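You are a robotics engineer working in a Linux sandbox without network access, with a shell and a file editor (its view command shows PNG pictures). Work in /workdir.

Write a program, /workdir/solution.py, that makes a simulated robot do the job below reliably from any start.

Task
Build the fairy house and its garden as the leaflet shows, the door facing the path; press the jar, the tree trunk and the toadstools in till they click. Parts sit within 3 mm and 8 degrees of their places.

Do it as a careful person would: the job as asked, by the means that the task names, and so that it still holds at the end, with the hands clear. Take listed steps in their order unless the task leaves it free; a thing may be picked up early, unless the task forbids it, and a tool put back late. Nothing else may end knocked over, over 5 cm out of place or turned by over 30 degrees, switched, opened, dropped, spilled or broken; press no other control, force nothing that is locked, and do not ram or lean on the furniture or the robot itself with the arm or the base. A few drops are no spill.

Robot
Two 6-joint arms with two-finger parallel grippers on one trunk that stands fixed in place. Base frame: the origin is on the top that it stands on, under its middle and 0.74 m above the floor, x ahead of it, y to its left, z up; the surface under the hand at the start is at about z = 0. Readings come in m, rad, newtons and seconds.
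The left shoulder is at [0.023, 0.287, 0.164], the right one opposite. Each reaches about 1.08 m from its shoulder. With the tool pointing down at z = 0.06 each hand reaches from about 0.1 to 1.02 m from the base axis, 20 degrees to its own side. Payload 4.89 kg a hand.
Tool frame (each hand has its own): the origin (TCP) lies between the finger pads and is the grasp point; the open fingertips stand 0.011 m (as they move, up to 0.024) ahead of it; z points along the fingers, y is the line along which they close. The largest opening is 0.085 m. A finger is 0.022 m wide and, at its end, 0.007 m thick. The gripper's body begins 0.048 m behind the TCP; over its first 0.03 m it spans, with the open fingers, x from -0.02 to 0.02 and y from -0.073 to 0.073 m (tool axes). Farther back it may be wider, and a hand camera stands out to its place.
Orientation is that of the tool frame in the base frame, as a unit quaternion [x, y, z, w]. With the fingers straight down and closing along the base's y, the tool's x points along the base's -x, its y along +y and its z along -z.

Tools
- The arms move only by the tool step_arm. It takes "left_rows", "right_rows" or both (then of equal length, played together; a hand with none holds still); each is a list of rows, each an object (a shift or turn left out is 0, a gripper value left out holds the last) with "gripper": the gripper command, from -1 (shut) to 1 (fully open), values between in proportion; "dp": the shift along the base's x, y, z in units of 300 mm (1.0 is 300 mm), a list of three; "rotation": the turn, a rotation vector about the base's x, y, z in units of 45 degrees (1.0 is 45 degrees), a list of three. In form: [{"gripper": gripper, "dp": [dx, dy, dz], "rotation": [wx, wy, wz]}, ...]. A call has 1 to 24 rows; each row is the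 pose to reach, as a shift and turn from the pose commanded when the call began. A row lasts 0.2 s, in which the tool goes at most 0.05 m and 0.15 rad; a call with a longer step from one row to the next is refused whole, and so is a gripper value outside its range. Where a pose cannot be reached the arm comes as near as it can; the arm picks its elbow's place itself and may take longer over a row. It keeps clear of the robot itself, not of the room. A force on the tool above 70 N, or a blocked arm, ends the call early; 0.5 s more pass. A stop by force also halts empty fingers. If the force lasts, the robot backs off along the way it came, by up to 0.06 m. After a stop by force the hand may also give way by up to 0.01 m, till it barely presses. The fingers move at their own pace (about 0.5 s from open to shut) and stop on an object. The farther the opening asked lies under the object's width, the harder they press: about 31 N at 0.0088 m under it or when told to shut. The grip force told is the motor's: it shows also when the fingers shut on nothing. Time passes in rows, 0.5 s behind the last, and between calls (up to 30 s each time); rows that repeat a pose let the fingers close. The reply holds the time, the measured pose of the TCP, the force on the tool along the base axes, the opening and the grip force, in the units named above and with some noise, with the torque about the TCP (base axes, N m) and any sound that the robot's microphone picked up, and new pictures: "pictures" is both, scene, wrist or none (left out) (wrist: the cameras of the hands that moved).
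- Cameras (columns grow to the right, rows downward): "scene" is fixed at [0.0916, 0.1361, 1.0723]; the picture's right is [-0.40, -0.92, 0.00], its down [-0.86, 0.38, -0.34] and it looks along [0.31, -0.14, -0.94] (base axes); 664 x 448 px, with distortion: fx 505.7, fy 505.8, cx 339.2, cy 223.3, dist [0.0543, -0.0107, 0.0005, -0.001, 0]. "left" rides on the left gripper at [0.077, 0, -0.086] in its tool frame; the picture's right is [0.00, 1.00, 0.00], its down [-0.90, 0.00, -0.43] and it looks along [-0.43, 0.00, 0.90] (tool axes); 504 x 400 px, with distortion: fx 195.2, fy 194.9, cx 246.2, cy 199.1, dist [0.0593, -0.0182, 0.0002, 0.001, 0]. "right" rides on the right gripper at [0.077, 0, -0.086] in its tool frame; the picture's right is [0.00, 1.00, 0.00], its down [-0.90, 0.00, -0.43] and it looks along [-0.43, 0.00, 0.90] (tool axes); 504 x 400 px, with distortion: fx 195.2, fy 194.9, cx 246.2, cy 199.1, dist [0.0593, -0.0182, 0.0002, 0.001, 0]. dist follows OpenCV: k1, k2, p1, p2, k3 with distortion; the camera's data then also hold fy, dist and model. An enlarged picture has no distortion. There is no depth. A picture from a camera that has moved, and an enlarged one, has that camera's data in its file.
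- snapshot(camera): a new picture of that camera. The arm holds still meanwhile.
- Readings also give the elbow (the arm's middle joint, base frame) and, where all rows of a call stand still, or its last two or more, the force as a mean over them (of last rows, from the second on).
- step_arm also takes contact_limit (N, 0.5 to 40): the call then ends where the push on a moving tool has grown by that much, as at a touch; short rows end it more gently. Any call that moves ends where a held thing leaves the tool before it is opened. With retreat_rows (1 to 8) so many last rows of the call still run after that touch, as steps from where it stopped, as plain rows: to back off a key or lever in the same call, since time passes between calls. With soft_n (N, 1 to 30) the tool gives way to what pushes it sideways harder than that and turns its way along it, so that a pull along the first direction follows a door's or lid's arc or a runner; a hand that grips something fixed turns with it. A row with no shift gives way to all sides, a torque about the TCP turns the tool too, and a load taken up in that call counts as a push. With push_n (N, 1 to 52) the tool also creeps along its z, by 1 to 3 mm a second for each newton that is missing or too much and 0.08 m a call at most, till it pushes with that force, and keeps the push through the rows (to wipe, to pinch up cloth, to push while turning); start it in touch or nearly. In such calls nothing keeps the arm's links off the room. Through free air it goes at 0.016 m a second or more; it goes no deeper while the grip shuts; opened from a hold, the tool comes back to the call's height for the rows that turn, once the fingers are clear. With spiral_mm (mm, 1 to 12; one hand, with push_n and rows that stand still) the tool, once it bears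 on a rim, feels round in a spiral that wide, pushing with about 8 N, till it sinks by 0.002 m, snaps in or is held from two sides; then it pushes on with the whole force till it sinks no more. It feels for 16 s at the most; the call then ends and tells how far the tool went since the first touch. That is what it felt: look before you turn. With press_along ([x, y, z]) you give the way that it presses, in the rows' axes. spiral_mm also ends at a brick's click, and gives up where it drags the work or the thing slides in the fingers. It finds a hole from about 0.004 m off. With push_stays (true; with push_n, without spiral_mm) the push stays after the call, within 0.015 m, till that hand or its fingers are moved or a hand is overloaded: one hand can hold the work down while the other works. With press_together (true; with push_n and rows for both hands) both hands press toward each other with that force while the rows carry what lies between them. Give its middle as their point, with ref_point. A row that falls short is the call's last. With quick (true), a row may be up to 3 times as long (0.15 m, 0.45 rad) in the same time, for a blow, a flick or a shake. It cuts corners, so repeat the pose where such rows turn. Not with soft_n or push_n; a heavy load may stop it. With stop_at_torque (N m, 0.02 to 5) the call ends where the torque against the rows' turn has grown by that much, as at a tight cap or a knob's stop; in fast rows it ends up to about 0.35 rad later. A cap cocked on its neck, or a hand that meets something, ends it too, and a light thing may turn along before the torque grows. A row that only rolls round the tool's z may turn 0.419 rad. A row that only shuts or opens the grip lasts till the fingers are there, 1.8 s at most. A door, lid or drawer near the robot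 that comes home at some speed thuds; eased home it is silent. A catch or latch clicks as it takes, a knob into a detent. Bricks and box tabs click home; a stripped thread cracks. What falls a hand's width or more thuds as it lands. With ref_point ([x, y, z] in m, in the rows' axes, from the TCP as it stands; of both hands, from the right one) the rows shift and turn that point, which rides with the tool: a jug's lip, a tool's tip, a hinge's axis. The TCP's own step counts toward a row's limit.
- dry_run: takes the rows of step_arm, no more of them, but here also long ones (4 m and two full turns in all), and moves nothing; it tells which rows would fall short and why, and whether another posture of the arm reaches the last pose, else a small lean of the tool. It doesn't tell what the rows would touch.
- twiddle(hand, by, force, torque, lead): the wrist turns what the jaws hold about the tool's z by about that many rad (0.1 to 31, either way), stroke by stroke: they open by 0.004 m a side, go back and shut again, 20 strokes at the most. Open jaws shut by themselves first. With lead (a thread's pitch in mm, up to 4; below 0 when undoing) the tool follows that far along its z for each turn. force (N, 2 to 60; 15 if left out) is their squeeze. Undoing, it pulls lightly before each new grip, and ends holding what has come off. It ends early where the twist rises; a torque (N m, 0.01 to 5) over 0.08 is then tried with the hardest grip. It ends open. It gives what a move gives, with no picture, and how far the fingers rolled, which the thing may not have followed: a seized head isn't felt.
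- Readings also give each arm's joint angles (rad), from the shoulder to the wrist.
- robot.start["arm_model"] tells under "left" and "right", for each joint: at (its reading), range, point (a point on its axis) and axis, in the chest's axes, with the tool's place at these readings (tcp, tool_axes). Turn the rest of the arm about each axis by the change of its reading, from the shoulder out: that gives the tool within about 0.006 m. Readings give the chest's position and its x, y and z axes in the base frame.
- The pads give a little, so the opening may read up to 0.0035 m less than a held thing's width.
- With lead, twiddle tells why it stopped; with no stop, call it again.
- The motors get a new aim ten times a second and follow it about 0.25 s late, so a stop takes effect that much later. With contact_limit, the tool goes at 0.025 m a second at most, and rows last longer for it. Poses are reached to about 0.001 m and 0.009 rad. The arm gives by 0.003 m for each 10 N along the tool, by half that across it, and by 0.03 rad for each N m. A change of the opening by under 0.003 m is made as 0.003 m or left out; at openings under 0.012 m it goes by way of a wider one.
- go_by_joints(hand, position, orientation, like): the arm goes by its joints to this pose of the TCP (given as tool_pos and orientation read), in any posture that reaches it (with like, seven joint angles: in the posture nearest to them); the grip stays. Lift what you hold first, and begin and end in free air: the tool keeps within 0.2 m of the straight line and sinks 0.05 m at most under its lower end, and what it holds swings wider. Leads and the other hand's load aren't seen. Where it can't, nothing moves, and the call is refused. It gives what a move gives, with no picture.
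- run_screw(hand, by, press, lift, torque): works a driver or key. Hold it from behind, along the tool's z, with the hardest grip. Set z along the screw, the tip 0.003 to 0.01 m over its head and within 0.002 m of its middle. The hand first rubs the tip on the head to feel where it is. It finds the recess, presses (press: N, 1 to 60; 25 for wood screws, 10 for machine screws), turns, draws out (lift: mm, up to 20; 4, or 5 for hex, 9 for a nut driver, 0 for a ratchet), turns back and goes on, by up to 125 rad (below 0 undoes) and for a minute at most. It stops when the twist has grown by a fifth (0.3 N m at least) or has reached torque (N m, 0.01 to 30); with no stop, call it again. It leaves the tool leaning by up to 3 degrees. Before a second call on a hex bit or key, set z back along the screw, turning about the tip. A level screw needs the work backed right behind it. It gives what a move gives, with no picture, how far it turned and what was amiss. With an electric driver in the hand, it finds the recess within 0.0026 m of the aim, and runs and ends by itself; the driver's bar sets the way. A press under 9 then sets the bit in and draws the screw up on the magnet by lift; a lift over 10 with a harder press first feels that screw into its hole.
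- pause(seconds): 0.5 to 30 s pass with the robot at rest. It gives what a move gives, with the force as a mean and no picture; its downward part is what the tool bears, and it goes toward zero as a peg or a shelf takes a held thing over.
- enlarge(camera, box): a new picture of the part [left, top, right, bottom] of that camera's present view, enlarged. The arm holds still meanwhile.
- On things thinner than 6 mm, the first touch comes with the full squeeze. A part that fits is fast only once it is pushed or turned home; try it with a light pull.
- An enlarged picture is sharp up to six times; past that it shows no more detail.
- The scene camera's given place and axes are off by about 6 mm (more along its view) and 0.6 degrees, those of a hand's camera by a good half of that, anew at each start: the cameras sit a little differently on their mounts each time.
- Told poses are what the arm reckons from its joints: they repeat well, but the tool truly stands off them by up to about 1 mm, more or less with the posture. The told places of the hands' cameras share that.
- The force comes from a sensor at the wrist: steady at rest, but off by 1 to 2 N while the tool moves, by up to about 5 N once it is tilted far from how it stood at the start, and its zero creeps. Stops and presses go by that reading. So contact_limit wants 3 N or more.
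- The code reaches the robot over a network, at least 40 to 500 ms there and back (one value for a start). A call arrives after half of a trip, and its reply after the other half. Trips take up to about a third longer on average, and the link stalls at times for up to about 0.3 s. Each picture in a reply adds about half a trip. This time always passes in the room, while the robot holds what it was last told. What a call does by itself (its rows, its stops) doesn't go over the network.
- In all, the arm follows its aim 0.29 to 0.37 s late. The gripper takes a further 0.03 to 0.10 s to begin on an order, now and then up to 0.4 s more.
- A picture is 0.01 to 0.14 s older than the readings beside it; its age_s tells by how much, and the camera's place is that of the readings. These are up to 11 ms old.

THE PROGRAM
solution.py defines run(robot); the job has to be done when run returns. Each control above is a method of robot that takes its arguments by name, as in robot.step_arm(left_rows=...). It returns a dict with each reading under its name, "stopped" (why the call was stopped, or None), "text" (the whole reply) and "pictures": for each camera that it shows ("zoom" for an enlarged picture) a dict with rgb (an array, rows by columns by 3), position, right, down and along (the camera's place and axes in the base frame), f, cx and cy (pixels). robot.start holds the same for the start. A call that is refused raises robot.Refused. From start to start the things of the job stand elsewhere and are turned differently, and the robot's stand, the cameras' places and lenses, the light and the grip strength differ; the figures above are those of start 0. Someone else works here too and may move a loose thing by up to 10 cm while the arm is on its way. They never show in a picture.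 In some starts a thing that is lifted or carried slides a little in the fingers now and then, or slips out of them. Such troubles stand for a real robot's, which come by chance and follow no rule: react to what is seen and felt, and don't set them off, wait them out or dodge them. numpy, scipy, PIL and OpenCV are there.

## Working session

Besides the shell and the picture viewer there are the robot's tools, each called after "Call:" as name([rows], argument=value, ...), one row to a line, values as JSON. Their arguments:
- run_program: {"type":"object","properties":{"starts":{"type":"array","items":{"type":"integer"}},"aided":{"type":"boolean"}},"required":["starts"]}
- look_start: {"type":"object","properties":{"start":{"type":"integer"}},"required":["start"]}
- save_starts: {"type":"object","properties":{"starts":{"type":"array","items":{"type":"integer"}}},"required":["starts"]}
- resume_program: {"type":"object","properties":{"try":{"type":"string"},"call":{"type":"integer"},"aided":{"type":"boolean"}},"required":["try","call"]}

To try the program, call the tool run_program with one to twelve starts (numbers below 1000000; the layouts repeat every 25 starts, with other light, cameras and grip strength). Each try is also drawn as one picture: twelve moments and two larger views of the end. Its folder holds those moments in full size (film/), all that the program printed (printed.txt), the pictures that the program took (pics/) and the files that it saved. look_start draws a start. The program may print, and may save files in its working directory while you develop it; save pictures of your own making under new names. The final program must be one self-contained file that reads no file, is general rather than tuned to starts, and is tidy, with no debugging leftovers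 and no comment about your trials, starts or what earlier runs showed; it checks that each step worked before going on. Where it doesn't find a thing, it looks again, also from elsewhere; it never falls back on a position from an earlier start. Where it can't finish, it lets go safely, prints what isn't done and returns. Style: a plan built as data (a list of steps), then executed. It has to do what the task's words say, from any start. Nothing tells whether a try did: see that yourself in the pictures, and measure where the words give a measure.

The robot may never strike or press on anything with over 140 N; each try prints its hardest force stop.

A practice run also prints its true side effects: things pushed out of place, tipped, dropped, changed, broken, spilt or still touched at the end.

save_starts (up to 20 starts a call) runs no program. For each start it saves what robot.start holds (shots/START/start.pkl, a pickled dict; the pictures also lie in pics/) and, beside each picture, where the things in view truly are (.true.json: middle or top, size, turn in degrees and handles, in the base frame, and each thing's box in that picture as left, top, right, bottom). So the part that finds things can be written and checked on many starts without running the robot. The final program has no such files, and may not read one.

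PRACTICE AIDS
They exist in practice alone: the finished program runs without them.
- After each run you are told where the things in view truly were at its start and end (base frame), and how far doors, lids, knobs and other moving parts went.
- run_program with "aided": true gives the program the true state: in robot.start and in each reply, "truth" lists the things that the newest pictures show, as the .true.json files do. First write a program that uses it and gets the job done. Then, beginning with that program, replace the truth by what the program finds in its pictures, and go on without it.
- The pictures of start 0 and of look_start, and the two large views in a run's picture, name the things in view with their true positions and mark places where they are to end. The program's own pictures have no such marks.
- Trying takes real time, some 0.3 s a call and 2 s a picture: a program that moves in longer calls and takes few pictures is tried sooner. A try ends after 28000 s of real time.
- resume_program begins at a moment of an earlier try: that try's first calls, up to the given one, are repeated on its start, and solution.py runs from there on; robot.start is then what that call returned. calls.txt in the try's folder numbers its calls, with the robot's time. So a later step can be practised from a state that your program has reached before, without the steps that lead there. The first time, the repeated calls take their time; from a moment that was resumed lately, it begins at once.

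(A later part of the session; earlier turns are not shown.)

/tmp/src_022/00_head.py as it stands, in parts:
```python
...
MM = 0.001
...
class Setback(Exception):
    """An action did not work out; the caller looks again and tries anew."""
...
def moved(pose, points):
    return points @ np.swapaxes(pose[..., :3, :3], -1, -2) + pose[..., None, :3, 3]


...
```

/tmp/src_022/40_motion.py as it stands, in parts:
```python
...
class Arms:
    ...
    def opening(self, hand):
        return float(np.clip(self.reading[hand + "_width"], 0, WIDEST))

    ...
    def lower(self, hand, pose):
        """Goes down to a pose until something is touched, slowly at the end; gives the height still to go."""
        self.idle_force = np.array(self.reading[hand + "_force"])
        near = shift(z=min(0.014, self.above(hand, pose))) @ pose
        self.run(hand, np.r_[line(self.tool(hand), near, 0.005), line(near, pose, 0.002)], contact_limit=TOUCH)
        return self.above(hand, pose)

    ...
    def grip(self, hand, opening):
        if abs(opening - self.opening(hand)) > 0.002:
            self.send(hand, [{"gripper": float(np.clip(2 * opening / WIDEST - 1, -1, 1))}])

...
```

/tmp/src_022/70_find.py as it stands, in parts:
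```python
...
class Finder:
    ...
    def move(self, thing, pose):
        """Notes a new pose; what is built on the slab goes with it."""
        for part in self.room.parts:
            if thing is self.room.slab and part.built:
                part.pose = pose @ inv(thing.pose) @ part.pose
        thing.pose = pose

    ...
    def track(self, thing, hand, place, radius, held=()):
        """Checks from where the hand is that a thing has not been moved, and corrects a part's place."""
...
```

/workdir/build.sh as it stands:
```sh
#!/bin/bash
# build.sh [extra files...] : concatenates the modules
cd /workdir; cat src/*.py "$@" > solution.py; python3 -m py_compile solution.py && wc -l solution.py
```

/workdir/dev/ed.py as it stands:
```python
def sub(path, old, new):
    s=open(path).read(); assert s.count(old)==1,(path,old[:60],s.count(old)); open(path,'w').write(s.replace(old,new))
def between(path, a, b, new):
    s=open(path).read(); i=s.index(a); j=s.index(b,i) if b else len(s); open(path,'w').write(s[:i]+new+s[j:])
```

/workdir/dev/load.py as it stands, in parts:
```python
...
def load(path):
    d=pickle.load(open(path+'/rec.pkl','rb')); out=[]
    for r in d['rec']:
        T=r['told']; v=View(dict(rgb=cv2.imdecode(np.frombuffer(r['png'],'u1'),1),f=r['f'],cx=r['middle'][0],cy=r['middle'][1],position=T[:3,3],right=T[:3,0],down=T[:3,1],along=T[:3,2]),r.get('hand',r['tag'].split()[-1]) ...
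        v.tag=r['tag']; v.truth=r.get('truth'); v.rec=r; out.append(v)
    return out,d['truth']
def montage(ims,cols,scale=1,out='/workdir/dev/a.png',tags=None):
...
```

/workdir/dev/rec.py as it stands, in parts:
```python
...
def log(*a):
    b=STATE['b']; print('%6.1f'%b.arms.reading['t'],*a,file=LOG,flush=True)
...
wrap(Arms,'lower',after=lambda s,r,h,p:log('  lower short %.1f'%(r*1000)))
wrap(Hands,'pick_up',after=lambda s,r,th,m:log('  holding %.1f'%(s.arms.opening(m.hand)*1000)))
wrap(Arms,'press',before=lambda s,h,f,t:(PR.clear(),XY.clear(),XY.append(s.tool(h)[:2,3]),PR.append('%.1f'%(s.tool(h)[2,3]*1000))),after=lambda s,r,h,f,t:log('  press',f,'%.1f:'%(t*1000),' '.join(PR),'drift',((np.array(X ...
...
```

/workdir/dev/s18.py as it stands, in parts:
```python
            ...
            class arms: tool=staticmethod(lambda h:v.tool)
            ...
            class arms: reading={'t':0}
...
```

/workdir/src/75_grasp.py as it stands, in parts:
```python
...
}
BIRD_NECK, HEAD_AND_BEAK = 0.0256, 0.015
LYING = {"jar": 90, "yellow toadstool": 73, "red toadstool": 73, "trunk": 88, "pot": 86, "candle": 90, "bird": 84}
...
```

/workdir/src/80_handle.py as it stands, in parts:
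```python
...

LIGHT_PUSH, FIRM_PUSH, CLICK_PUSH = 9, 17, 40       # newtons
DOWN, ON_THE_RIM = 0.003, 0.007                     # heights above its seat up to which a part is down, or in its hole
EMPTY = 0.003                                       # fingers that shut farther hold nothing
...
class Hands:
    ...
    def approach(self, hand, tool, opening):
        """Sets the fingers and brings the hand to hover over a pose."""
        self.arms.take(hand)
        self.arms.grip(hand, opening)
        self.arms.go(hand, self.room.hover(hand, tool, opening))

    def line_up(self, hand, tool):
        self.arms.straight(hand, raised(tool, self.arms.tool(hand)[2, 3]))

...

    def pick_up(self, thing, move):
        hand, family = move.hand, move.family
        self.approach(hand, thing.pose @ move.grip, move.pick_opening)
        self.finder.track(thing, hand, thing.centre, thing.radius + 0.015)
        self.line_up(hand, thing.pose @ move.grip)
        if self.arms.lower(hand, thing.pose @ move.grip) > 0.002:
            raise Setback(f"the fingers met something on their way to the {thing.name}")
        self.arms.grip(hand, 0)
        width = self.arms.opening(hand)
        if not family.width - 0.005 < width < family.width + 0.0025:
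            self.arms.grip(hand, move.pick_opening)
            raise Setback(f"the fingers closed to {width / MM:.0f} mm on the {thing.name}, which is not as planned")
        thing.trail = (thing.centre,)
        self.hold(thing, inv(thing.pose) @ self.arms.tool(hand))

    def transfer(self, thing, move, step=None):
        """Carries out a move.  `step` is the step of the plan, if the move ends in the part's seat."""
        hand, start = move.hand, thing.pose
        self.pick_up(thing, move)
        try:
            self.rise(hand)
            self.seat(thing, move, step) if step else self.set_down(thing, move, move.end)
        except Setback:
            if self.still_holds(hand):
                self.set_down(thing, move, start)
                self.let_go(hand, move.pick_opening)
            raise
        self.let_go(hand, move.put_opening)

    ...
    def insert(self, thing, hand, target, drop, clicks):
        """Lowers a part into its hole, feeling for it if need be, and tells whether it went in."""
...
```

```bash
cd /workdir && ls runs/023_start7 | head; ls dev/*.py | tr '\n' ' '; cat > /tmp/e.py <<'E'
import sys; sys.path.insert(0,'dev')
from ed import *
g='src/75_grasp.py'
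sub(g,'0.0256, 0.015','0.0256, 0.014')
h='src/80_handle.py'
between(h,'    def pick_up(self, thing, move):','        thing.trail = (thing.centre,)','''    def pick_up(self, thing, move, firmly=True):
        hand, narrowest, widest = move.hand, max(move.family.width - 0.005, 0), move.family.width + 0.0025
        self.approach(hand, thing.pose @ move.grip, move.pick_opening)
        self.finder.track(thing, hand, thing.centre, thing.radius + 0.015)
        self.line_up(hand, thing.pose @ move.grip)
        if self.arms.lower(hand, thing.pose @ move.grip) > 0.002:
            raise Setback(f"the fingers met something on their way to the {thing.name}")
        self.arms.grip(hand, 0 if firmly else narrowest)
        width = self.arms.opening(hand)
        if not narrowest < width < widest or self.arms.reading[hand + "_gripper_force"] < HOLDING:
            self.arms.grip(hand, move.pick_opening)
            raise Setback(f"the fingers closed to {width / MM:.0f} mm on the {thing.name}, which is not as planned")
''')
sub(h,'''        hand, start = move.hand, thing.pose
        self.pick_up(thing, move)''','''        hand, start = move.hand, thing.pose
        self.pick_up(thing, move, firmly=step is not None or thing.kind == "jar")''')
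sub(h,'LIGHT_PUSH, FIRM_PUSH, CLICK_PUSH = 9, 17, 40       # newtons','LIGHT_PUSH, FIRM_PUSH, CLICK_PUSH = 9, 17, 40       # newtons\nHOLDING = 6                                         # the least grip force on a part, in newtons')
sub('dev/rec.py',"after=lambda s,r,th,m:log('  holding %.1f'%(s.arms.opening(m.hand)*1000))","after=lambda s,r,th,m,**k:log('  holding %.1f %.0f N'%(s.arms.opening(m.hand)*1000,s.arms.reading[m.hand+'_gripper_force']))")
E
python3 /tmp/e.py; grep -n "gripper_force\|_width" dev/fake.py | cut -c1-220; cat src/45_colour.py src/60_search.py src/65_label.py
```

```text
calls.txt
film
film.png
log.txt
pics
printed.txt
rec.pkl
solution.py
dev/cfg.py dev/drill.py dev/e1.py dev/e2.py dev/e3.py dev/e4.py dev/e5.py dev/e6.py dev/e7.py dev/e8.py dev/ed.py dev/f1.py dev/fake.py dev/kin0.py dev/load.py dev/mont.py dev/p1.py dev/probe2.py dev/rec.py dev/rect.py dev/s1.py dev/s10.py dev/s11.py dev/s12.py dev/s13.py dev/s14.py dev/s15.py dev/s16.py dev/s17.py dev/s18.py dev/s19.py dev/s2.py dev/s20.py dev/s21.py dev/s22.py dev/s23.py dev/s24.py dev/s25.py dev/s26.py dev/s27.py dev/s28.py dev/s29.py dev/s3.py dev/s30.py dev/s31.py dev/s33.py dev/s34.py dev/s35.py dev/s4.py dev/s5.py dev/s6.py dev/s7.py dev/s8.py dev/s9.py dev/shapefit.py dev/show.py dev/stat_track.py dev/t1.py dev/t2.py dev/t3.py dev/t4.py dev/v1.py dev/v2.py dev/xlib.py 39:                old=s.r[h+'_width']; s.r[h+'_width']=g
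47:                            t.pose=T@shift(y=-(P[m,1].max()+P[m,1].min())/2)@inv(T)@t.pose; s.r[h+'_width']=np.ptp(P[m,1]); s.held=(h,t,inv(T)@t.pose); break
54:        v=View(pic,camera,np.eye(4),T,min(s.r[camera+'_width'],WIDEST))
# ---------------------------------------------------------------- colours

# Mean and spread of redness, blueness and brightness, as `tints` measures them.
COLOURS = {
    "table": ((-0.03, -0.03, 0.05), (0.05, 0.055, 0.33)),
    "wood": ((0.24, -0.31, -0.07), (0.055, 0.08, 0.3)),
    "lawn": ((-0.35, -0.55, -0.15), (0.07, 0.08, 0.33)),
    "white": ((0.03, -0.04, 0.48), (0.05, 0.055, 0.28)),
    "cream": ((0.06, -0.14, 0.28), (0.05, 0.055, 0.28)),
    "clay": ((0.56, -0.46, -0.4), (0.1, 0.15, 0.45)),
    "bark": ((0.27, -0.18, -0.88), (0.07, 0.08, 0.3)),
    "dark": ((-0.2, -0.3, -1.5), (0.3, 0.3, 0.45)),
    "leaf": ((-0.48, -0.62, -0.6), (0.2, 0.15, 0.38)),
    "red": ((1.0, -0.1, -0.35), (0.25, 0.12, 0.4)),
    "yellow": ((0.18, -0.95, 0.1), (0.08, 0.28, 0.33)),
    "blue": ((-0.67, 0.25, -0.16), (0.22, 0.08, 0.35)),
    "pink": ((0.57, 0.19, 0.09), (0.1, 0.08, 0.35)),
}
COLOUR_INDEX = {name: index for index, name in enumerate(COLOURS)}
COLOUR_INDEX.update(grey=COLOUR_INDEX["table"], paper=COLOUR_INDEX["white"], peg=COLOUR_INDEX["wood"])
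MEANS, SPREADS = np.array(list(COLOURS.values()), np.float32).swapaxes(0, 1)
GROUNDS = [COLOUR_INDEX[name] for name in ("table", "wood", "lawn")]
PASSES_FOR = np.eye(len(COLOURS), dtype=np.float32)      # white takes on the tint of what is near it
PASSES_FOR[[COLOUR_INDEX["cream"], COLOUR_INDEX["table"]], COLOUR_INDEX["white"]] = 0.8, 0.3
OPPONENT = np.array([[0.33, 1.0, -0.5], [0.34, -1.0, -0.5], [0.33, 0.0, 1.0]], np.float32)


def tints(rgb):
    red, green, blue = np.moveaxis(np.log(rgb + np.float32(8)), -1, 0)
    return np.stack([red - green, blue - green, (red + green + blue) / 3], axis=-1)


# ---------------------------------------------------------------- searching pictures for a thing

Match = namedtuple("Match", "score pose merit", defaults=(0.0,))

# The tilts in which a thing may be found, each with the turns about its own axis that look different.
ROUND = (0,)
ATTITUDES = {
    "slab": {0: range(0, 360, 6)},
    "board": {0: range(0, 180, 6)},
    "leaflet": {0: range(-120, -59, 5)},
    "candle": dict.fromkeys((0, 25, 90, 135), ROUND),
    "jar": dict.fromkeys((0, 72, 90, 108, 180), ROUND),
    "yellow toadstool": dict.fromkeys((0, 25, 50, 73, 95, 115, 138, 160, 180), ROUND),
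    "red toadstool": dict.fromkeys((0, 25, 50, 73, 95, 115, 138, 160, 180), ROUND),
    "trunk": dict.fromkeys((0, 70, 90, 110), ROUND),
    "crown": dict.fromkeys((0, 30, 60, 90), ROUND),
    "bird": {0: range(0, 360, 30), 60: (-90, 90), 88: (-120, -60, 0, 60, 120), 112: (-120, -60, 0, 60, 120), 145: (-90, 90)},
    "roof": dict.fromkeys((0, 15, 120), ROUND),
    "pot": dict.fromkeys((0, 30, 60, 88, 120, 180), ROUND),
    "fence": {0: range(0, 180, 12), 65: (0,), 90: (0, 90), 115: (0,), 180: range(0, 180, 15)},
    "arch": {0: range(0, 180, 12), 72: (0,), 90: (0, 90), 108: (0,)},
}


@lru_cache(maxsize=None)
def attitudes(kind):
    found = []
    for tilt, rolls in ATTITUDES[kind].items():
        count = max(1, round((30 if kind in ("fence", "arch", "trunk", "jar") else 18) * np.sin(np.radians(tilt))))
        found += [turn("z", 360 * k / count) @ turn("x", tilt) @ turn("z", roll) for k in range(count) for roll in rolls]
    return found


def level_grid(cell, half):
    steps = np.arange(-half, half + 1) * cell
    return np.stack([*np.meshgrid(steps, steps), np.zeros((len(steps),) * 2)], -1)


def edge_field(channels):
    """The way and the strength of the edges in an image's channels, as the two parts of the doubled angle."""
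    across, down = (np.array([cv2.Sobel(channel, cv2.CV_32F, *order, scale=1 / 8) for channel in channels])
                    for order in ((1, 0), (0, 1)))
    return np.sum([across ** 2 - down ** 2, 2 * across * down], axis=1), np.sum(across ** 2 + down ** 2, axis=0)


def widened(mask, cells=1):
    return cv2.dilate(mask.astype(np.uint8), None, iterations=cells) > 0


class Chart:
    """A view redrawn on a level grid round a point, as evidence of each colour and of edges."""

    def __init__(self, view, centre, cell, half, others):
        self.view, self.centre, self.cell = view, centre, cell
        pixels = view.project(centre + level_grid(cell, half)).astype(np.float32)
        blur = max(0.6, 0.4 * cell * view.focal / norm(centre - view.eye))
        rgb = cv2.remap(cv2.GaussianBlur(view.rgb.astype(np.float32), (0, 0), blur), pixels, None, cv2.INTER_LINEAR,
                        borderMode=cv2.BORDER_REPLICATE)
        layers, numbers, _ = paint(surroundings(view, others), view.project, view.size)
        numbers = cv2.remap(numbers, pixels, None, cv2.INTER_NEAREST, borderValue=-1)
        self.known = np.array([stroke.piece.colour for stroke in layers] + ["none"])[numbers]
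        self.seen = view.shows(pixels) & (self.known != "hand")
        self.colours = np.moveaxis(view.likeness(rgb), -1, 0).copy()
        for name in {stroke.piece.colour for stroke in layers} & set(COLOURS) - {"wood", "lawn"}:
            self.colours[COLOUR_INDEX[name]] *= ~widened(self.known == name)
        self.colours[:, ~self.seen] = self.colours[:, self.seen].mean(axis=1, keepdims=True) if self.seen.any() else 0
        ways, power = edge_field(np.moveaxis(np.log(rgb + 15) @ OPPONENT, -1, 0))
        unexplained = ~widened(~self.seen) & (cv2.dilate(numbers, None) == cv2.erode(numbers, None))
        self.edges = np.array([cv2.GaussianBlur(way * unexplained / (power + 0.045 ** 2), (0, 0), 0.6) for way in ways])

    @cached_property
    def spectra(self):
        return fft.rfft2(np.r_[self.colours, self.edges], [fft.next_fast_len(len(self.seen), real=True)] * 2)

    def response(self, layers, half):
        """How well the strokes fit (about 1 at best), for each level shift that the chart has room for."""
        def flatten(points):
            rays = points - self.view.eye
            hits = self.view.eye + rays * (self.centre[2] - self.view.eye[2]) / np.minimum(rays[:, 2:], -0.02)
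            return (hits - self.centre)[:, :2] / self.cell + half

        layers, numbers, _ = paint(layers, flatten, (2 * half + 1,) * 2)
        inks = np.array([2 * COLOUR_INDEX[stroke.piece.colour] + (stroke.piece.faces is not None) if stroke.own else -1
                         for stroke in layers] + [-1])[numbers]
        present = np.unique(inks[inks >= 0])
        colours, printed = np.divmod(present, 2)
        shifts, size = len(self.seen) - 2 * half, [self.spectra.shape[1]] * 2
        if printed.all():
            return np.zeros((shifts, shifts))
        masks = (inks == present[:, None, None]).astype(np.float32)
        shares = masks.sum(axis=(1, 2)) ** 0.7
        shares = np.where(printed, 0.2, shares / shares[printed == 0].sum())
        bands = [cv2.dilate(mask, None, iterations=3) - mask for mask in masks]
        ways, power = edge_field(masks)
        kernels = [share * (mask / mask.sum() - band / max(band.sum(), 1)) for share, mask, band in zip(shares, masks, bands)]
        spectra = fft.rfft2(np.r_[kernels, ways / max(power.sum(), 1)], size)
        return 0.6 * fft.irfft2(np.sum(spectra.conj() * self.spectra[[*colours, -2, -1]], axis=0), size)[:shifts, :shifts]


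def grain(thing):
    """The cell size for charting a thing, and how many cells its image may reach from its middle."""
    cell = float(np.clip(thing.radius / 22, 0.0009, 0.006))
    return cell, int(min(1.5 * thing.radius + 0.008, thing.radius + 0.03) / cell) + 3


def agreement(thing, pose, views, others):
    """How well the views bear out that a thing has this pose."""
    centre, (cell, half) = moved(pose, thing.middle)[0], grain(thing)
    scores, weights = [], []
    for view in views:
        chart = Chart(view, centre, cell, half, others)
        layers = surroundings(view, others) + strokes(view, thing.pieces, pose, True, others)
        scores.append(chart.response(layers, half)[0, 0])
        weights.append(chart.seen[half // 2:-half // 2, half // 2:-half // 2].mean())
    return float(np.sum(scores) / max(np.sum(weights), 0.7))


def scan(thing, views, others, place, span, ground, count=3):
    """The best few rough poses of a thing that rests within `span` of a place."""
    cell, half = grain(thing)
    reach = int(span / cell)
    offsets = level_grid(cell, reach)
    floor = ground.at(place + offsets).round(3)
    levels = {float(level): widened(floor == level, int(0.008 / cell)) if level == 0 else floor == level
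              for level in ([floor.max()] if floor.max() > PERCH else np.float32([0, 0.018, 0.022, 0.032])) if level in floor}
    if not (levels and views):
        return []
    centre = np.r_[place[:2], np.mean(list(levels)) + min(thing.middle[2], 0.03) * (thing.kind != "leaflet")]
    charts = [Chart(view, centre, cell, half + reach, others) for view in views]
    cover = sum(cv2.blur(chart.seen.astype(np.float32), (half, half))[half:-half, half:-half] for chart in charts)
    bodies = [piece for piece in thing.pieces if piece.colour != "peg" or piece.middle[2] > PEG_LENGTH]
    matches = []
    for attitude, (level, allowed) in product(attitudes(thing.kind), levels.items()):
        middle, lowest = moved(attitude, thing.middle)[0], moved(attitude, thing.points)[:, 2].min()
        in_hole = level > 0 and attitude[2, 2] > 0.99 and len(bodies) < len(thing.pieces)
        pose = shift(*(centre - middle)[:2], level - lowest - PEG_LENGTH * in_hole) @ attitude
        scores = sum(chart.response(strokes(chart.view, bodies if in_hole else thing.pieces, pose, True), half)
                     for chart in charts) / np.maximum(cover, 0.7)
        best = np.unravel_index(np.where(allowed, scores, -1).argmax(), scores.shape)
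        matches.append(Match(scores[best], shift(*offsets[best]) @ pose))
    return sorted(matches, key=lambda match: -match.score)[:count]


def pinpoint(thing, views, others, place, span, ground, count=3, guesses=()):
    """The best fitted pose of a thing near a place.  Its merit counts its score, clear edges, and being a guess."""
    leeway = FLATLY if thing.kind in SUPPORTS else FREELY if len(views) > 1 else FREELY * (1, 1, 0.1, 1, 1, 1)
    reaches = np.geomspace(np.clip(140 * thing.radius, 3, 10), 0.8, 7)
    rough = [match.pose for match in scan(thing, views, others, place, span, ground, count)]
    best = Match(0.0, None)
    for number, pose in enumerate([*guesses, *rough]):
        fit = refine(thing, pose, views, others, leeway, reaches=reaches)
        score = agreement(thing, fit.pose, views, others)
        merit = score + 0.6 * fit.support + 0.05 * (number < len(guesses))
        if merit > best.merit:
            best = Match(score, fit.pose, merit)
    return best


def hunches(thing, views, others, place, span, count):
    """The places where the views show a patch of the thing's colours that nothing known explains."""
    main = max(thing.pieces, key=lambda piece: piece.size)
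    cell, half = 0.003, int(span / 0.003)
    centre, width = np.r_[place[:2], 0.025], max(np.sort(np.ptp(main.points, axis=0))[1] / 4 / cell, 1.5)
    weights, votes, voters = np.zeros(len(COLOURS), np.float32), 0, 0
    weights[COLOUR_INDEX["cream"]] = 0.3 * any(piece.colour == "cream" for piece in thing.pieces)
    weights[COLOUR_INDEX[main.colour]] = 1
    for view in views:
        chart = Chart(view, centre, cell, half, others)
        usable = chart.seen & ~widened(chart.known == "paper", 4) & ~widened(~np.isin(chart.known, ("none", "wood", "lawn")))
        patch = np.tensordot(weights, np.maximum(chart.colours - 0.35, 0), 1) * usable
        patch = cv2.GaussianBlur(patch, (0, 0), width) - cv2.GaussianBlur(patch, (0, 0), 4 * width)
        edginess = cv2.GaussianBlur(norm(chart.edges, axis=0), (0, 0), 2 * width)
        votes, voters = votes + cv2.dilate(patch * edginess, None, iterations=2), voters + usable
    votes = cv2.GaussianBlur(votes / np.maximum(voters, 1.5), (0, 0), 1.5)
    places = []
    while len(places) < count and votes.max() > 0.001:
        row, column = np.unravel_index(votes.argmax(), votes.shape)
        places.append(centre + cell * np.array([column - half, row - half, 0]))
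        cv2.circle(votes, (int(column), int(row)), int(max(0.025, 0.9 * thing.radius) / cell), 0, -1)
    return places


def best_views(views, place, count=3):
    """The sharpest few views of a place, from different sides."""
    chosen = []
    for view in sorted(views, key=lambda view: norm(view.eye - place) / view.focal):
        if (view.shows(view.project(place), 0.02 * view.focal / norm(view.eye - place))
                and all(angle(view.eye - place, other.eye - place) > 15 for other in chosen)):
            chosen.append(view)
    return chosen[:count]
# ---------------------------------------------------------------- which way the jar and the bird face

LABEL_RADIUS, LABEL_MIDDLE = 0.029, 0.04525
STONES = np.arange(18, 27, 0.5) * MM            # heights of the stonework, next to the mouth
DOOR = np.arange(22, 46, 1.0) * MM              # heights at which the door has its full width
DOOR_WIDTH = 46                                 # degrees
UPENDED = shift(z=2 * LABEL_MIDDLE) @ turn("x", 180)


def unwrap(pose, view, heights):
    """The tints of a band of the label, a column a degree, and how squarely the view shows each of them."""
    normals = np.c_[circle(360), np.zeros(360)]
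    points = LABEL_RADIUS * normals + heights[:, None, None] * UP
    facing = np.sum(unit(moved(inv(pose), view.eye) - points) * normals, axis=-1)
    pixels = view.project(moved(pose, points)).astype(np.float32)
    band = tints(cv2.remap(view.smooth, pixels, None, cv2.INTER_LINEAR)) - view.cast
    return band, np.maximum(facing - 0.15, 0) * view.shows(pixels)


def stonework(pose, views):
    """How much of the band where the stones should be is darker than the paper beside it."""
    total, weight = 0.0, 1e-6
    for view in views:
        band, facing = unwrap(pose, view, STONES)
        shade = np.percentile(band[..., 2], 75, axis=0) - band[..., 2]
        total += np.sum(facing * np.clip(shade / 0.08 - 1, 0, 1))
        weight += facing.sum()
    return total / weight


def door_turn(pose, views):
    """How far the jar must be turned about its axis to have the blue door on its -y side; None if no door shows."""
    blue, weight = np.zeros(360), np.zeros(360)
    for view in views:
        band, facing = unwrap(pose, view, DOOR)
        blue += np.sum(facing * np.clip((band[..., 1] - band[..., 0]) / 0.35 - 0.2, 0, 1), axis=0)
        weight += facing.sum(axis=0)
    blue = np.where(weight > 0.3, blue / np.maximum(weight, 1e-6) - 0.5, 0)
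    offsets = (np.arange(360) - np.arange(360)[:, None] + 180) % 360 - 180
    template = np.where(np.abs(offsets) <= DOOR_WIDTH / 2, 1, -1) * (np.abs(offsets) <= DOOR_WIDTH / 2 + 10)
    door = int(np.argmax(template @ blue))
    if template[door] @ blue < 0.36 * np.abs(template[door]).sum():
        return None
    share = np.abs(template[door]) * (blue + 0.5)
    return door + offsets[door] @ share / share.sum() + 90


def beak_turn(bird, pose, views):
    """How far the bird must be turned about its axis for its beak, head and tail to cover their colours."""
    turns, cover = np.arange(0, 360, 3), np.zeros(120)
    for view in views:
        chances = view.likeness(view.smooth)
        chances[..., COLOUR_INDEX["yellow"]] += chances[..., COLOUR_INDEX["clay"]]
        for number, degrees in enumerate(turns):
            layers, numbers, _ = paint(strokes(view, bird.pieces, pose @ turn("z", degrees), True), view.project, view.size)
            for colour, weight in (("blue", 1), ("yellow", 3)):
                mask = np.isin(numbers, [k for k, stroke in enumerate(layers) if stroke.piece.colour == colour])
                cover[number] += weight * np.sum(chances[mask, COLOUR_INDEX[colour]] - 0.3)
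    return turns[cover.argmax()]
```

```bash
cd /workdir && cat dev/s23.py | cut -c1-250; ls shots | tr '\n' ' '; sed -n 28,52p dev/fake.py | cut -c1-200; ./build.sh; awk 'length>120{print FILENAME": "FNR": "length}' src/*.py; python3 -m pyflakes solution.py 2>&1 | head
```

```text
import os
from load import *
import solution as S
for run in sys.argv[1:]:
    d=pickle.load(open(f'/workdir/runs/{run}/rec.pkl','rb')); d['rec']=d['rec'][:4]; os.makedirs('/tmp/r',exist_ok=True); pickle.dump(d,open('/tmp/r/rec.pkl','wb')) if 0 else None
    V=[]
    for r in d['rec']:
        T=r['told']; V.append(View(dict(rgb=cv2.imdecode(np.frombuffer(r['png'],'u1'),1),f=r['f'],cx=r['middle'][0],cy=r['middle'][1],position=T[:3,3],right=T[:3,0],down=T[:3,1],along=T[:3,2]),r['hand'],np.eye(4),r['tool'],r['opening']))
    slab=[t for t in truth_things(d['truth']) if t.kind=='slab'][0]; L=Thing('l','leaflet'); out=[]
    for n in (2,4):
        place=slab.centre+(0.2,0,0); vs=best_views(V[:n],place,5); c=[]
        for m in scan(L,vs,[slab],place,0.2,Relief([]),4):
            f=S._ref(L,m.pose,vs,[slab],FLATLY,reaches=np.geomspace(10,0.8,7)); c.append((agreement(L,f.pose,vs,[slab]),f.support,moved(f.pose,L.middle)[0][:2]*1000))
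        c.sort(key=lambda x:-x[0]-0.6*x[1]); other=[x for x in c if norm(x[2]-c[0][2])>25][:1]
        out.append('%d: '%len(vs)+' / '.join('%.2f %.2f %s'%(a,b,p.round().astype(int)) for a,b,p in c[:1]+other))
    print(run,' || '.join(out),flush=True)
0 1 10 11 12 13 14 15 16 17 18 19 2 20 21 22 23 24 3 4 5 6 7 8 9             assert len(rows)<=24
            p=np.zeros(3);R=Rotation.identity(); g=None
            for r in rows:
                p1=np.array(r.get('dp',[0,0,0]))*0.3;R1=Rotation.from_rotvec(np.array(r.get('rotation',[0,0,0]))*np.pi/4)
                assert np.linalg.norm(p1-p)<0.0501 and (R1*R.inv()).magnitude()<0.1501,(np.linalg.norm(p1-p),(R1*R.inv()).magnitude())
                p,R=p1,R1
                if 'gripper' in r: g=(r['gripper']+1)*0.0425
            s.r[h+'_tool_pos']=list(np.array(s.r[h+'_tool_pos'])+p); s.r[h+'_orientation']=list((R*Rotation.from_quat(s.r[h+'_orientation'])).as_quat()); s.r['t']+=0.2*len(rows)+0.7
            T=s.tool(h)
            if s.held and s.held[0]==h: s.held[1].pose=T@s.held[2]
            if g is not None:
                old=s.r[h+'_width']; s.r[h+'_width']=g
                if g>old: s.held=None
                else:
                    tip=fingertip(old); P=np.stack(np.meshgrid(np.arange(-.011,.0111,.002),np.arange(-old/2,old/2,.0003),np.arange(tip-.035,tip,.002)),-1).reshape(-1,3)
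                    for t in s.things:
                        if t.kind in SUPPORTS or norm(t.centre-T[:3,3])>0.08: continue
                        L=moved(inv(t.pose)@T,P); m=np.any([pc.contains(L) for pc in t.pieces if pc.faces is None],axis=0)
                        if m.any() and np.ptp(P[m,1])>g:
                            t.pose=T@shift(y=-(P[m,1].max()+P[m,1].min())/2)@inv(T)@t.pose; s.r[h+'_width']=np.ptp(P[m,1]); s.held=(h,t,inv(T)@t.pose); break
            if 'contact_limit' in k and s.held and s.held[1].pose[2,2]>.99 and abs(s.held[1].pose[2,3]-{'jar':.022,'trunk':.011,'red toadstool':.011,'yellow toadstool':.011}.get(s.held[1].kind,9))<.00
        return s.r
    def enlarge(s,camera,box):
        s.r['t']+=0.5
        T=s.tool(camera); C=T@CAMERA; L=s.start['pictures'][camera]; k=504/(box[2]-box[0])
1960 solution.py
src/10_shapes.py: 93: 123
src/30_room.py: 90: 126
src/55_fit.py: 27: 137
src/55_fit.py: 29: 123
src/55_fit.py: 54: 124
src/55_fit.py: 73: 126
src/55_fit.py: 115: 124
src/60_search.py: 17: 125
src/60_search.py: 30: 121
src/60_search.py: 95: 126
src/60_search.py: 97: 122
src/60_search.py: 125: 126
src/60_search.py: 169: 125
src/65_label.py: 55: 124
src/70_find.py: 11: 127
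src/70_find.py: 28: 121
src/70_find.py: 70: 127
src/70_find.py: 77: 121
src/70_find.py: 93: 132
src/70_find.py: 107: 126
src/70_find.py: 108: 134
src/70_find.py: 129: 122
src/75_grasp.py: 88: 121
src/75_grasp.py: 125: 134
src/75_grasp.py: 128: 122
src/75_grasp.py: 142: 131
src/75_grasp.py: 179: 123
src/75_grasp.py: 220: 122
src/80_handle.py: 120: 128
src/90_plan.py: 31: 132
src/90_plan.py: 68: 124
python3.13: No module named pyflakes
```

```bash
cd /workdir/dev && sed -i "s/old=s.r\[h+'_width'\]; s.r\[h+'_width'\]=g/old=s.r[h+'_width']; s.r[h+'_width']=g; s.r[h+'_gripper_force']=25.0/" fake.py && ls ../runs | tr '\n' ' ' && python3 - <<'E'
import json,glob
d=json.load(open(glob.glob('/workdir/shots/5/pics/*scene*.true.json')[0]))
print(type(d), (d[0] if isinstance(d,list) else {k:(v[:1] if isinstance(v,list) else v) for k,v in d.items()}))
E
```

```text
002_start1 004_start5 005_start5 006_start5 007_start0 007_start2 007_start4 007_start7 008_start17 008_start5 009_start17 010_start0 010_start17 010_start5 011_start0 011_start1 011_start10 011_start13 011_start16 011_start2 011_start21 011_start3 011_start6 011_start7 011_start8 011_start9 012_start0 012_start1 013_start0 013_start1 013_start5 013_start9 014_start5 015_start0 015_start13 015_start2 015_start5 015_start8 015_start9 016_start11 016_start12 016_start13 016_start14 016_start15 016_start18 016_start19 016_start2 016_start20 016_start21 016_start4 016_start8 017_start12 018_start14 019_start4 020_start13 021_start13 021_start2 022_start1 022_start13 022_start18 022_start2 022_start21 022_start22 023_start27 023_start3 023_start38 023_start46 023_start52 023_start7 <class 'dict'> {'time_s': 0.0, 'things': [{'name': 'garden slab', 'centre': [0.427, 0.097, 0.016], 'size': [0.24, 0.17, 0.032], 'yaw': -92.0, 'tilt':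 0, 'foot_top_z': [0.0, 0.032], 'box': [285, 150, 414, 251]}]}
```

```bash
cd /workdir/dev && cat > s36.py <<'E'
from load import *
import os,re
runs={}
for r in sorted(os.listdir('/workdir/runs')):
    if os.path.exists(f'/workdir/runs/{r}/rec.pkl') and int(r[:3])>=11: runs[int(r.split('start')[1])%25]=r
print(sorted(runs), [k for k in range(25) if k not in runs])
ims=[];tags=[]
for k in sorted(runs):
    R=pickle.load(open(f'/workdir/runs/{runs[k]}/rec.pkl','rb'))['rec']
    L=None
    for r in R[::-1]:
        for t in r.get('things',[]):
            if t[0]=='leaflet' and t[2] is not None: L=t[2]
        if L is not None: break
    if L is None: print('no leaflet',k); continue
    u,v=np.meshgrid(np.linspace(-210,-60,225),np.linspace(.92,.0,300))
    P=moved(L,np.stack([u,135*v,265*v],-1).reshape(-1,3)*MM); best=None
    for r in R[:25]:
        C=r['camera']; loc=(P-C[:3,3])@C[:3,:3]; px=loc[:,:2]/loc[:,2:]*r['f']+r['middle']
        ok=((px>0)&(px<(503,399))).all(1)&(loc[:,2]>0); area=cv2.contourArea(cv2.convexHull(px[ok].astype('f4'))) if ok.mean()>.9 else 0
        if best is None or area>best[0]: best=(area,r,px)
    im=cv2.remap(cv2.imdecode(np.frombuffer(best[1]['png'],'u1'),1),best[2].reshape(300,225,2).astype('f4'),None,cv2.INTER_CUBIC); ims.append(im); tags.append(str(k))
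    del R
montage(ims,8,.85,tags=tags)
E
python3 s36.py
```

```text
[0, 1, 2, 3, 4, 5, 6, 7, 8, 9, 10, 11, 12, 13, 14, 15, 16, 18, 19, 20, 21, 22] [17, 23, 24]
no leaflet 6
no leaflet 10
no leaflet 12
no leaflet 15
no leaflet 16
```

View /workdir/dev/a.png

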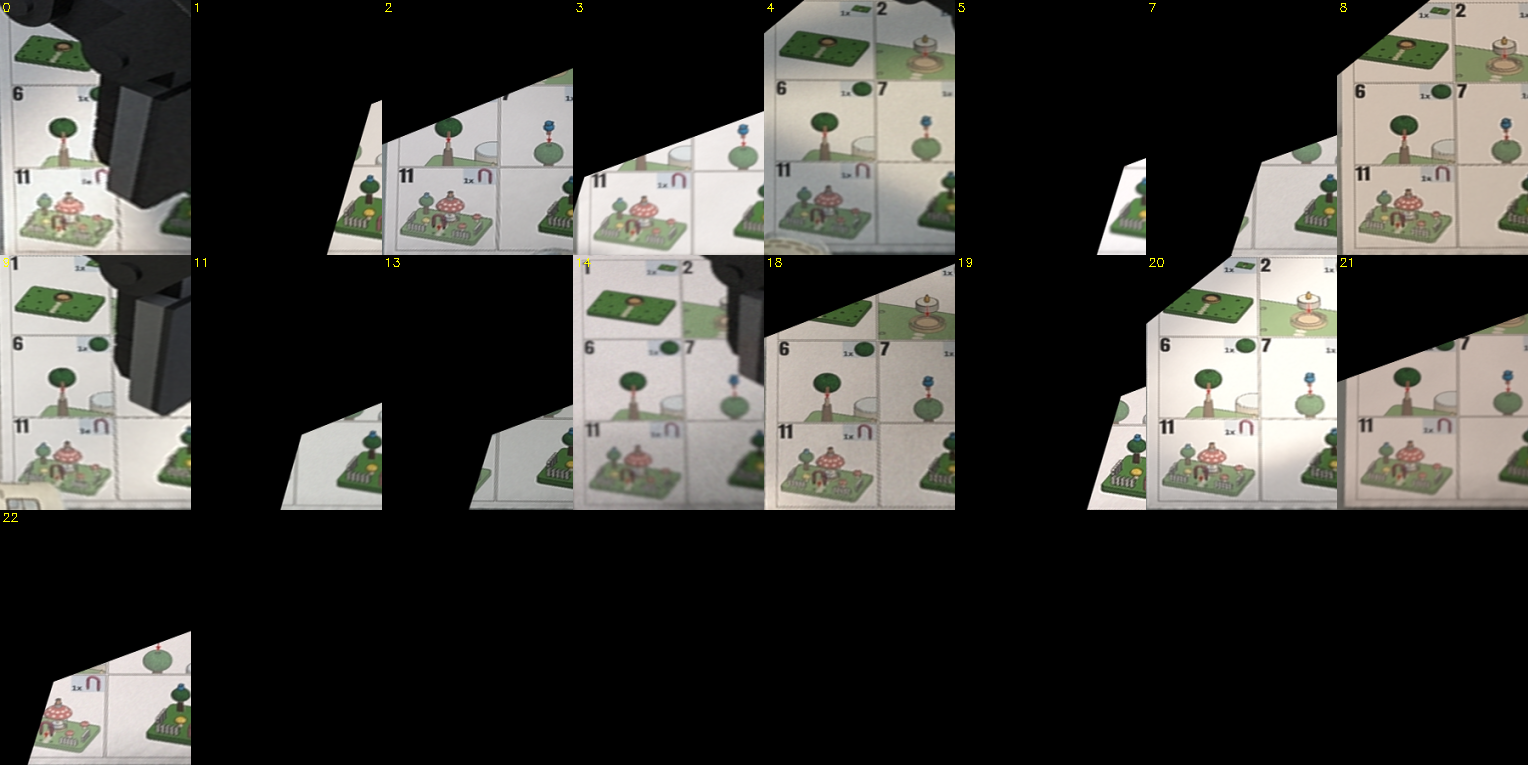

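```bash
cd /workdir; ls; wc -l src/*.py; awk 'length>120{print FILENAME": "FNR}' src/*.py | head -40; cat build.sh
```

```text
__pycache__
build.sh
dev
pics
runs
shots
solution.py
src
start0
    81 src/00_head.py
   161 src/10_shapes.py
   119 src/20_arm.py
   173 src/30_room.py
   169 src/40_motion.py
    32 src/45_colour.py
   115 src/50_view.py
   123 src/55_fit.py
   190 src/60_search.py
    61 src/65_label.py
   197 src/70_find.py
   226 src/75_grasp.py
   176 src/80_handle.py
   137 src/90_plan.py
  1960 total
src/10_shapes.py: 93
src/30_room.py: 90
src/55_fit.py: 27
src/55_fit.py: 29
src/55_fit.py: 54
src/55_fit.py: 73
src/55_fit.py: 115
src/60_search.py: 17
src/60_search.py: 30
src/60_search.py: 95
src/60_search.py: 97
src/60_search.py: 125
src/60_search.py: 169
src/65_label.py: 55
src/70_find.py: 11
src/70_find.py: 28
src/70_find.py: 70
src/70_find.py: 77
src/70_find.py: 93
src/70_find.py: 107
src/70_find.py: 108
src/70_find.py: 129
src/75_grasp.py: 88
src/75_grasp.py: 125
src/75_grasp.py: 128
src/75_grasp.py: 142
src/75_grasp.py: 179
src/75_grasp.py: 220
src/80_handle.py: 120
src/90_plan.py: 31
src/90_plan.py: 68
#!/bin/bash
# build.sh [extra files...] : concatenates the modules
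cd /workdir; cat src/*.py "$@" > solution.py; python3 -m py_compile solution.py && wc -l solution.py
```

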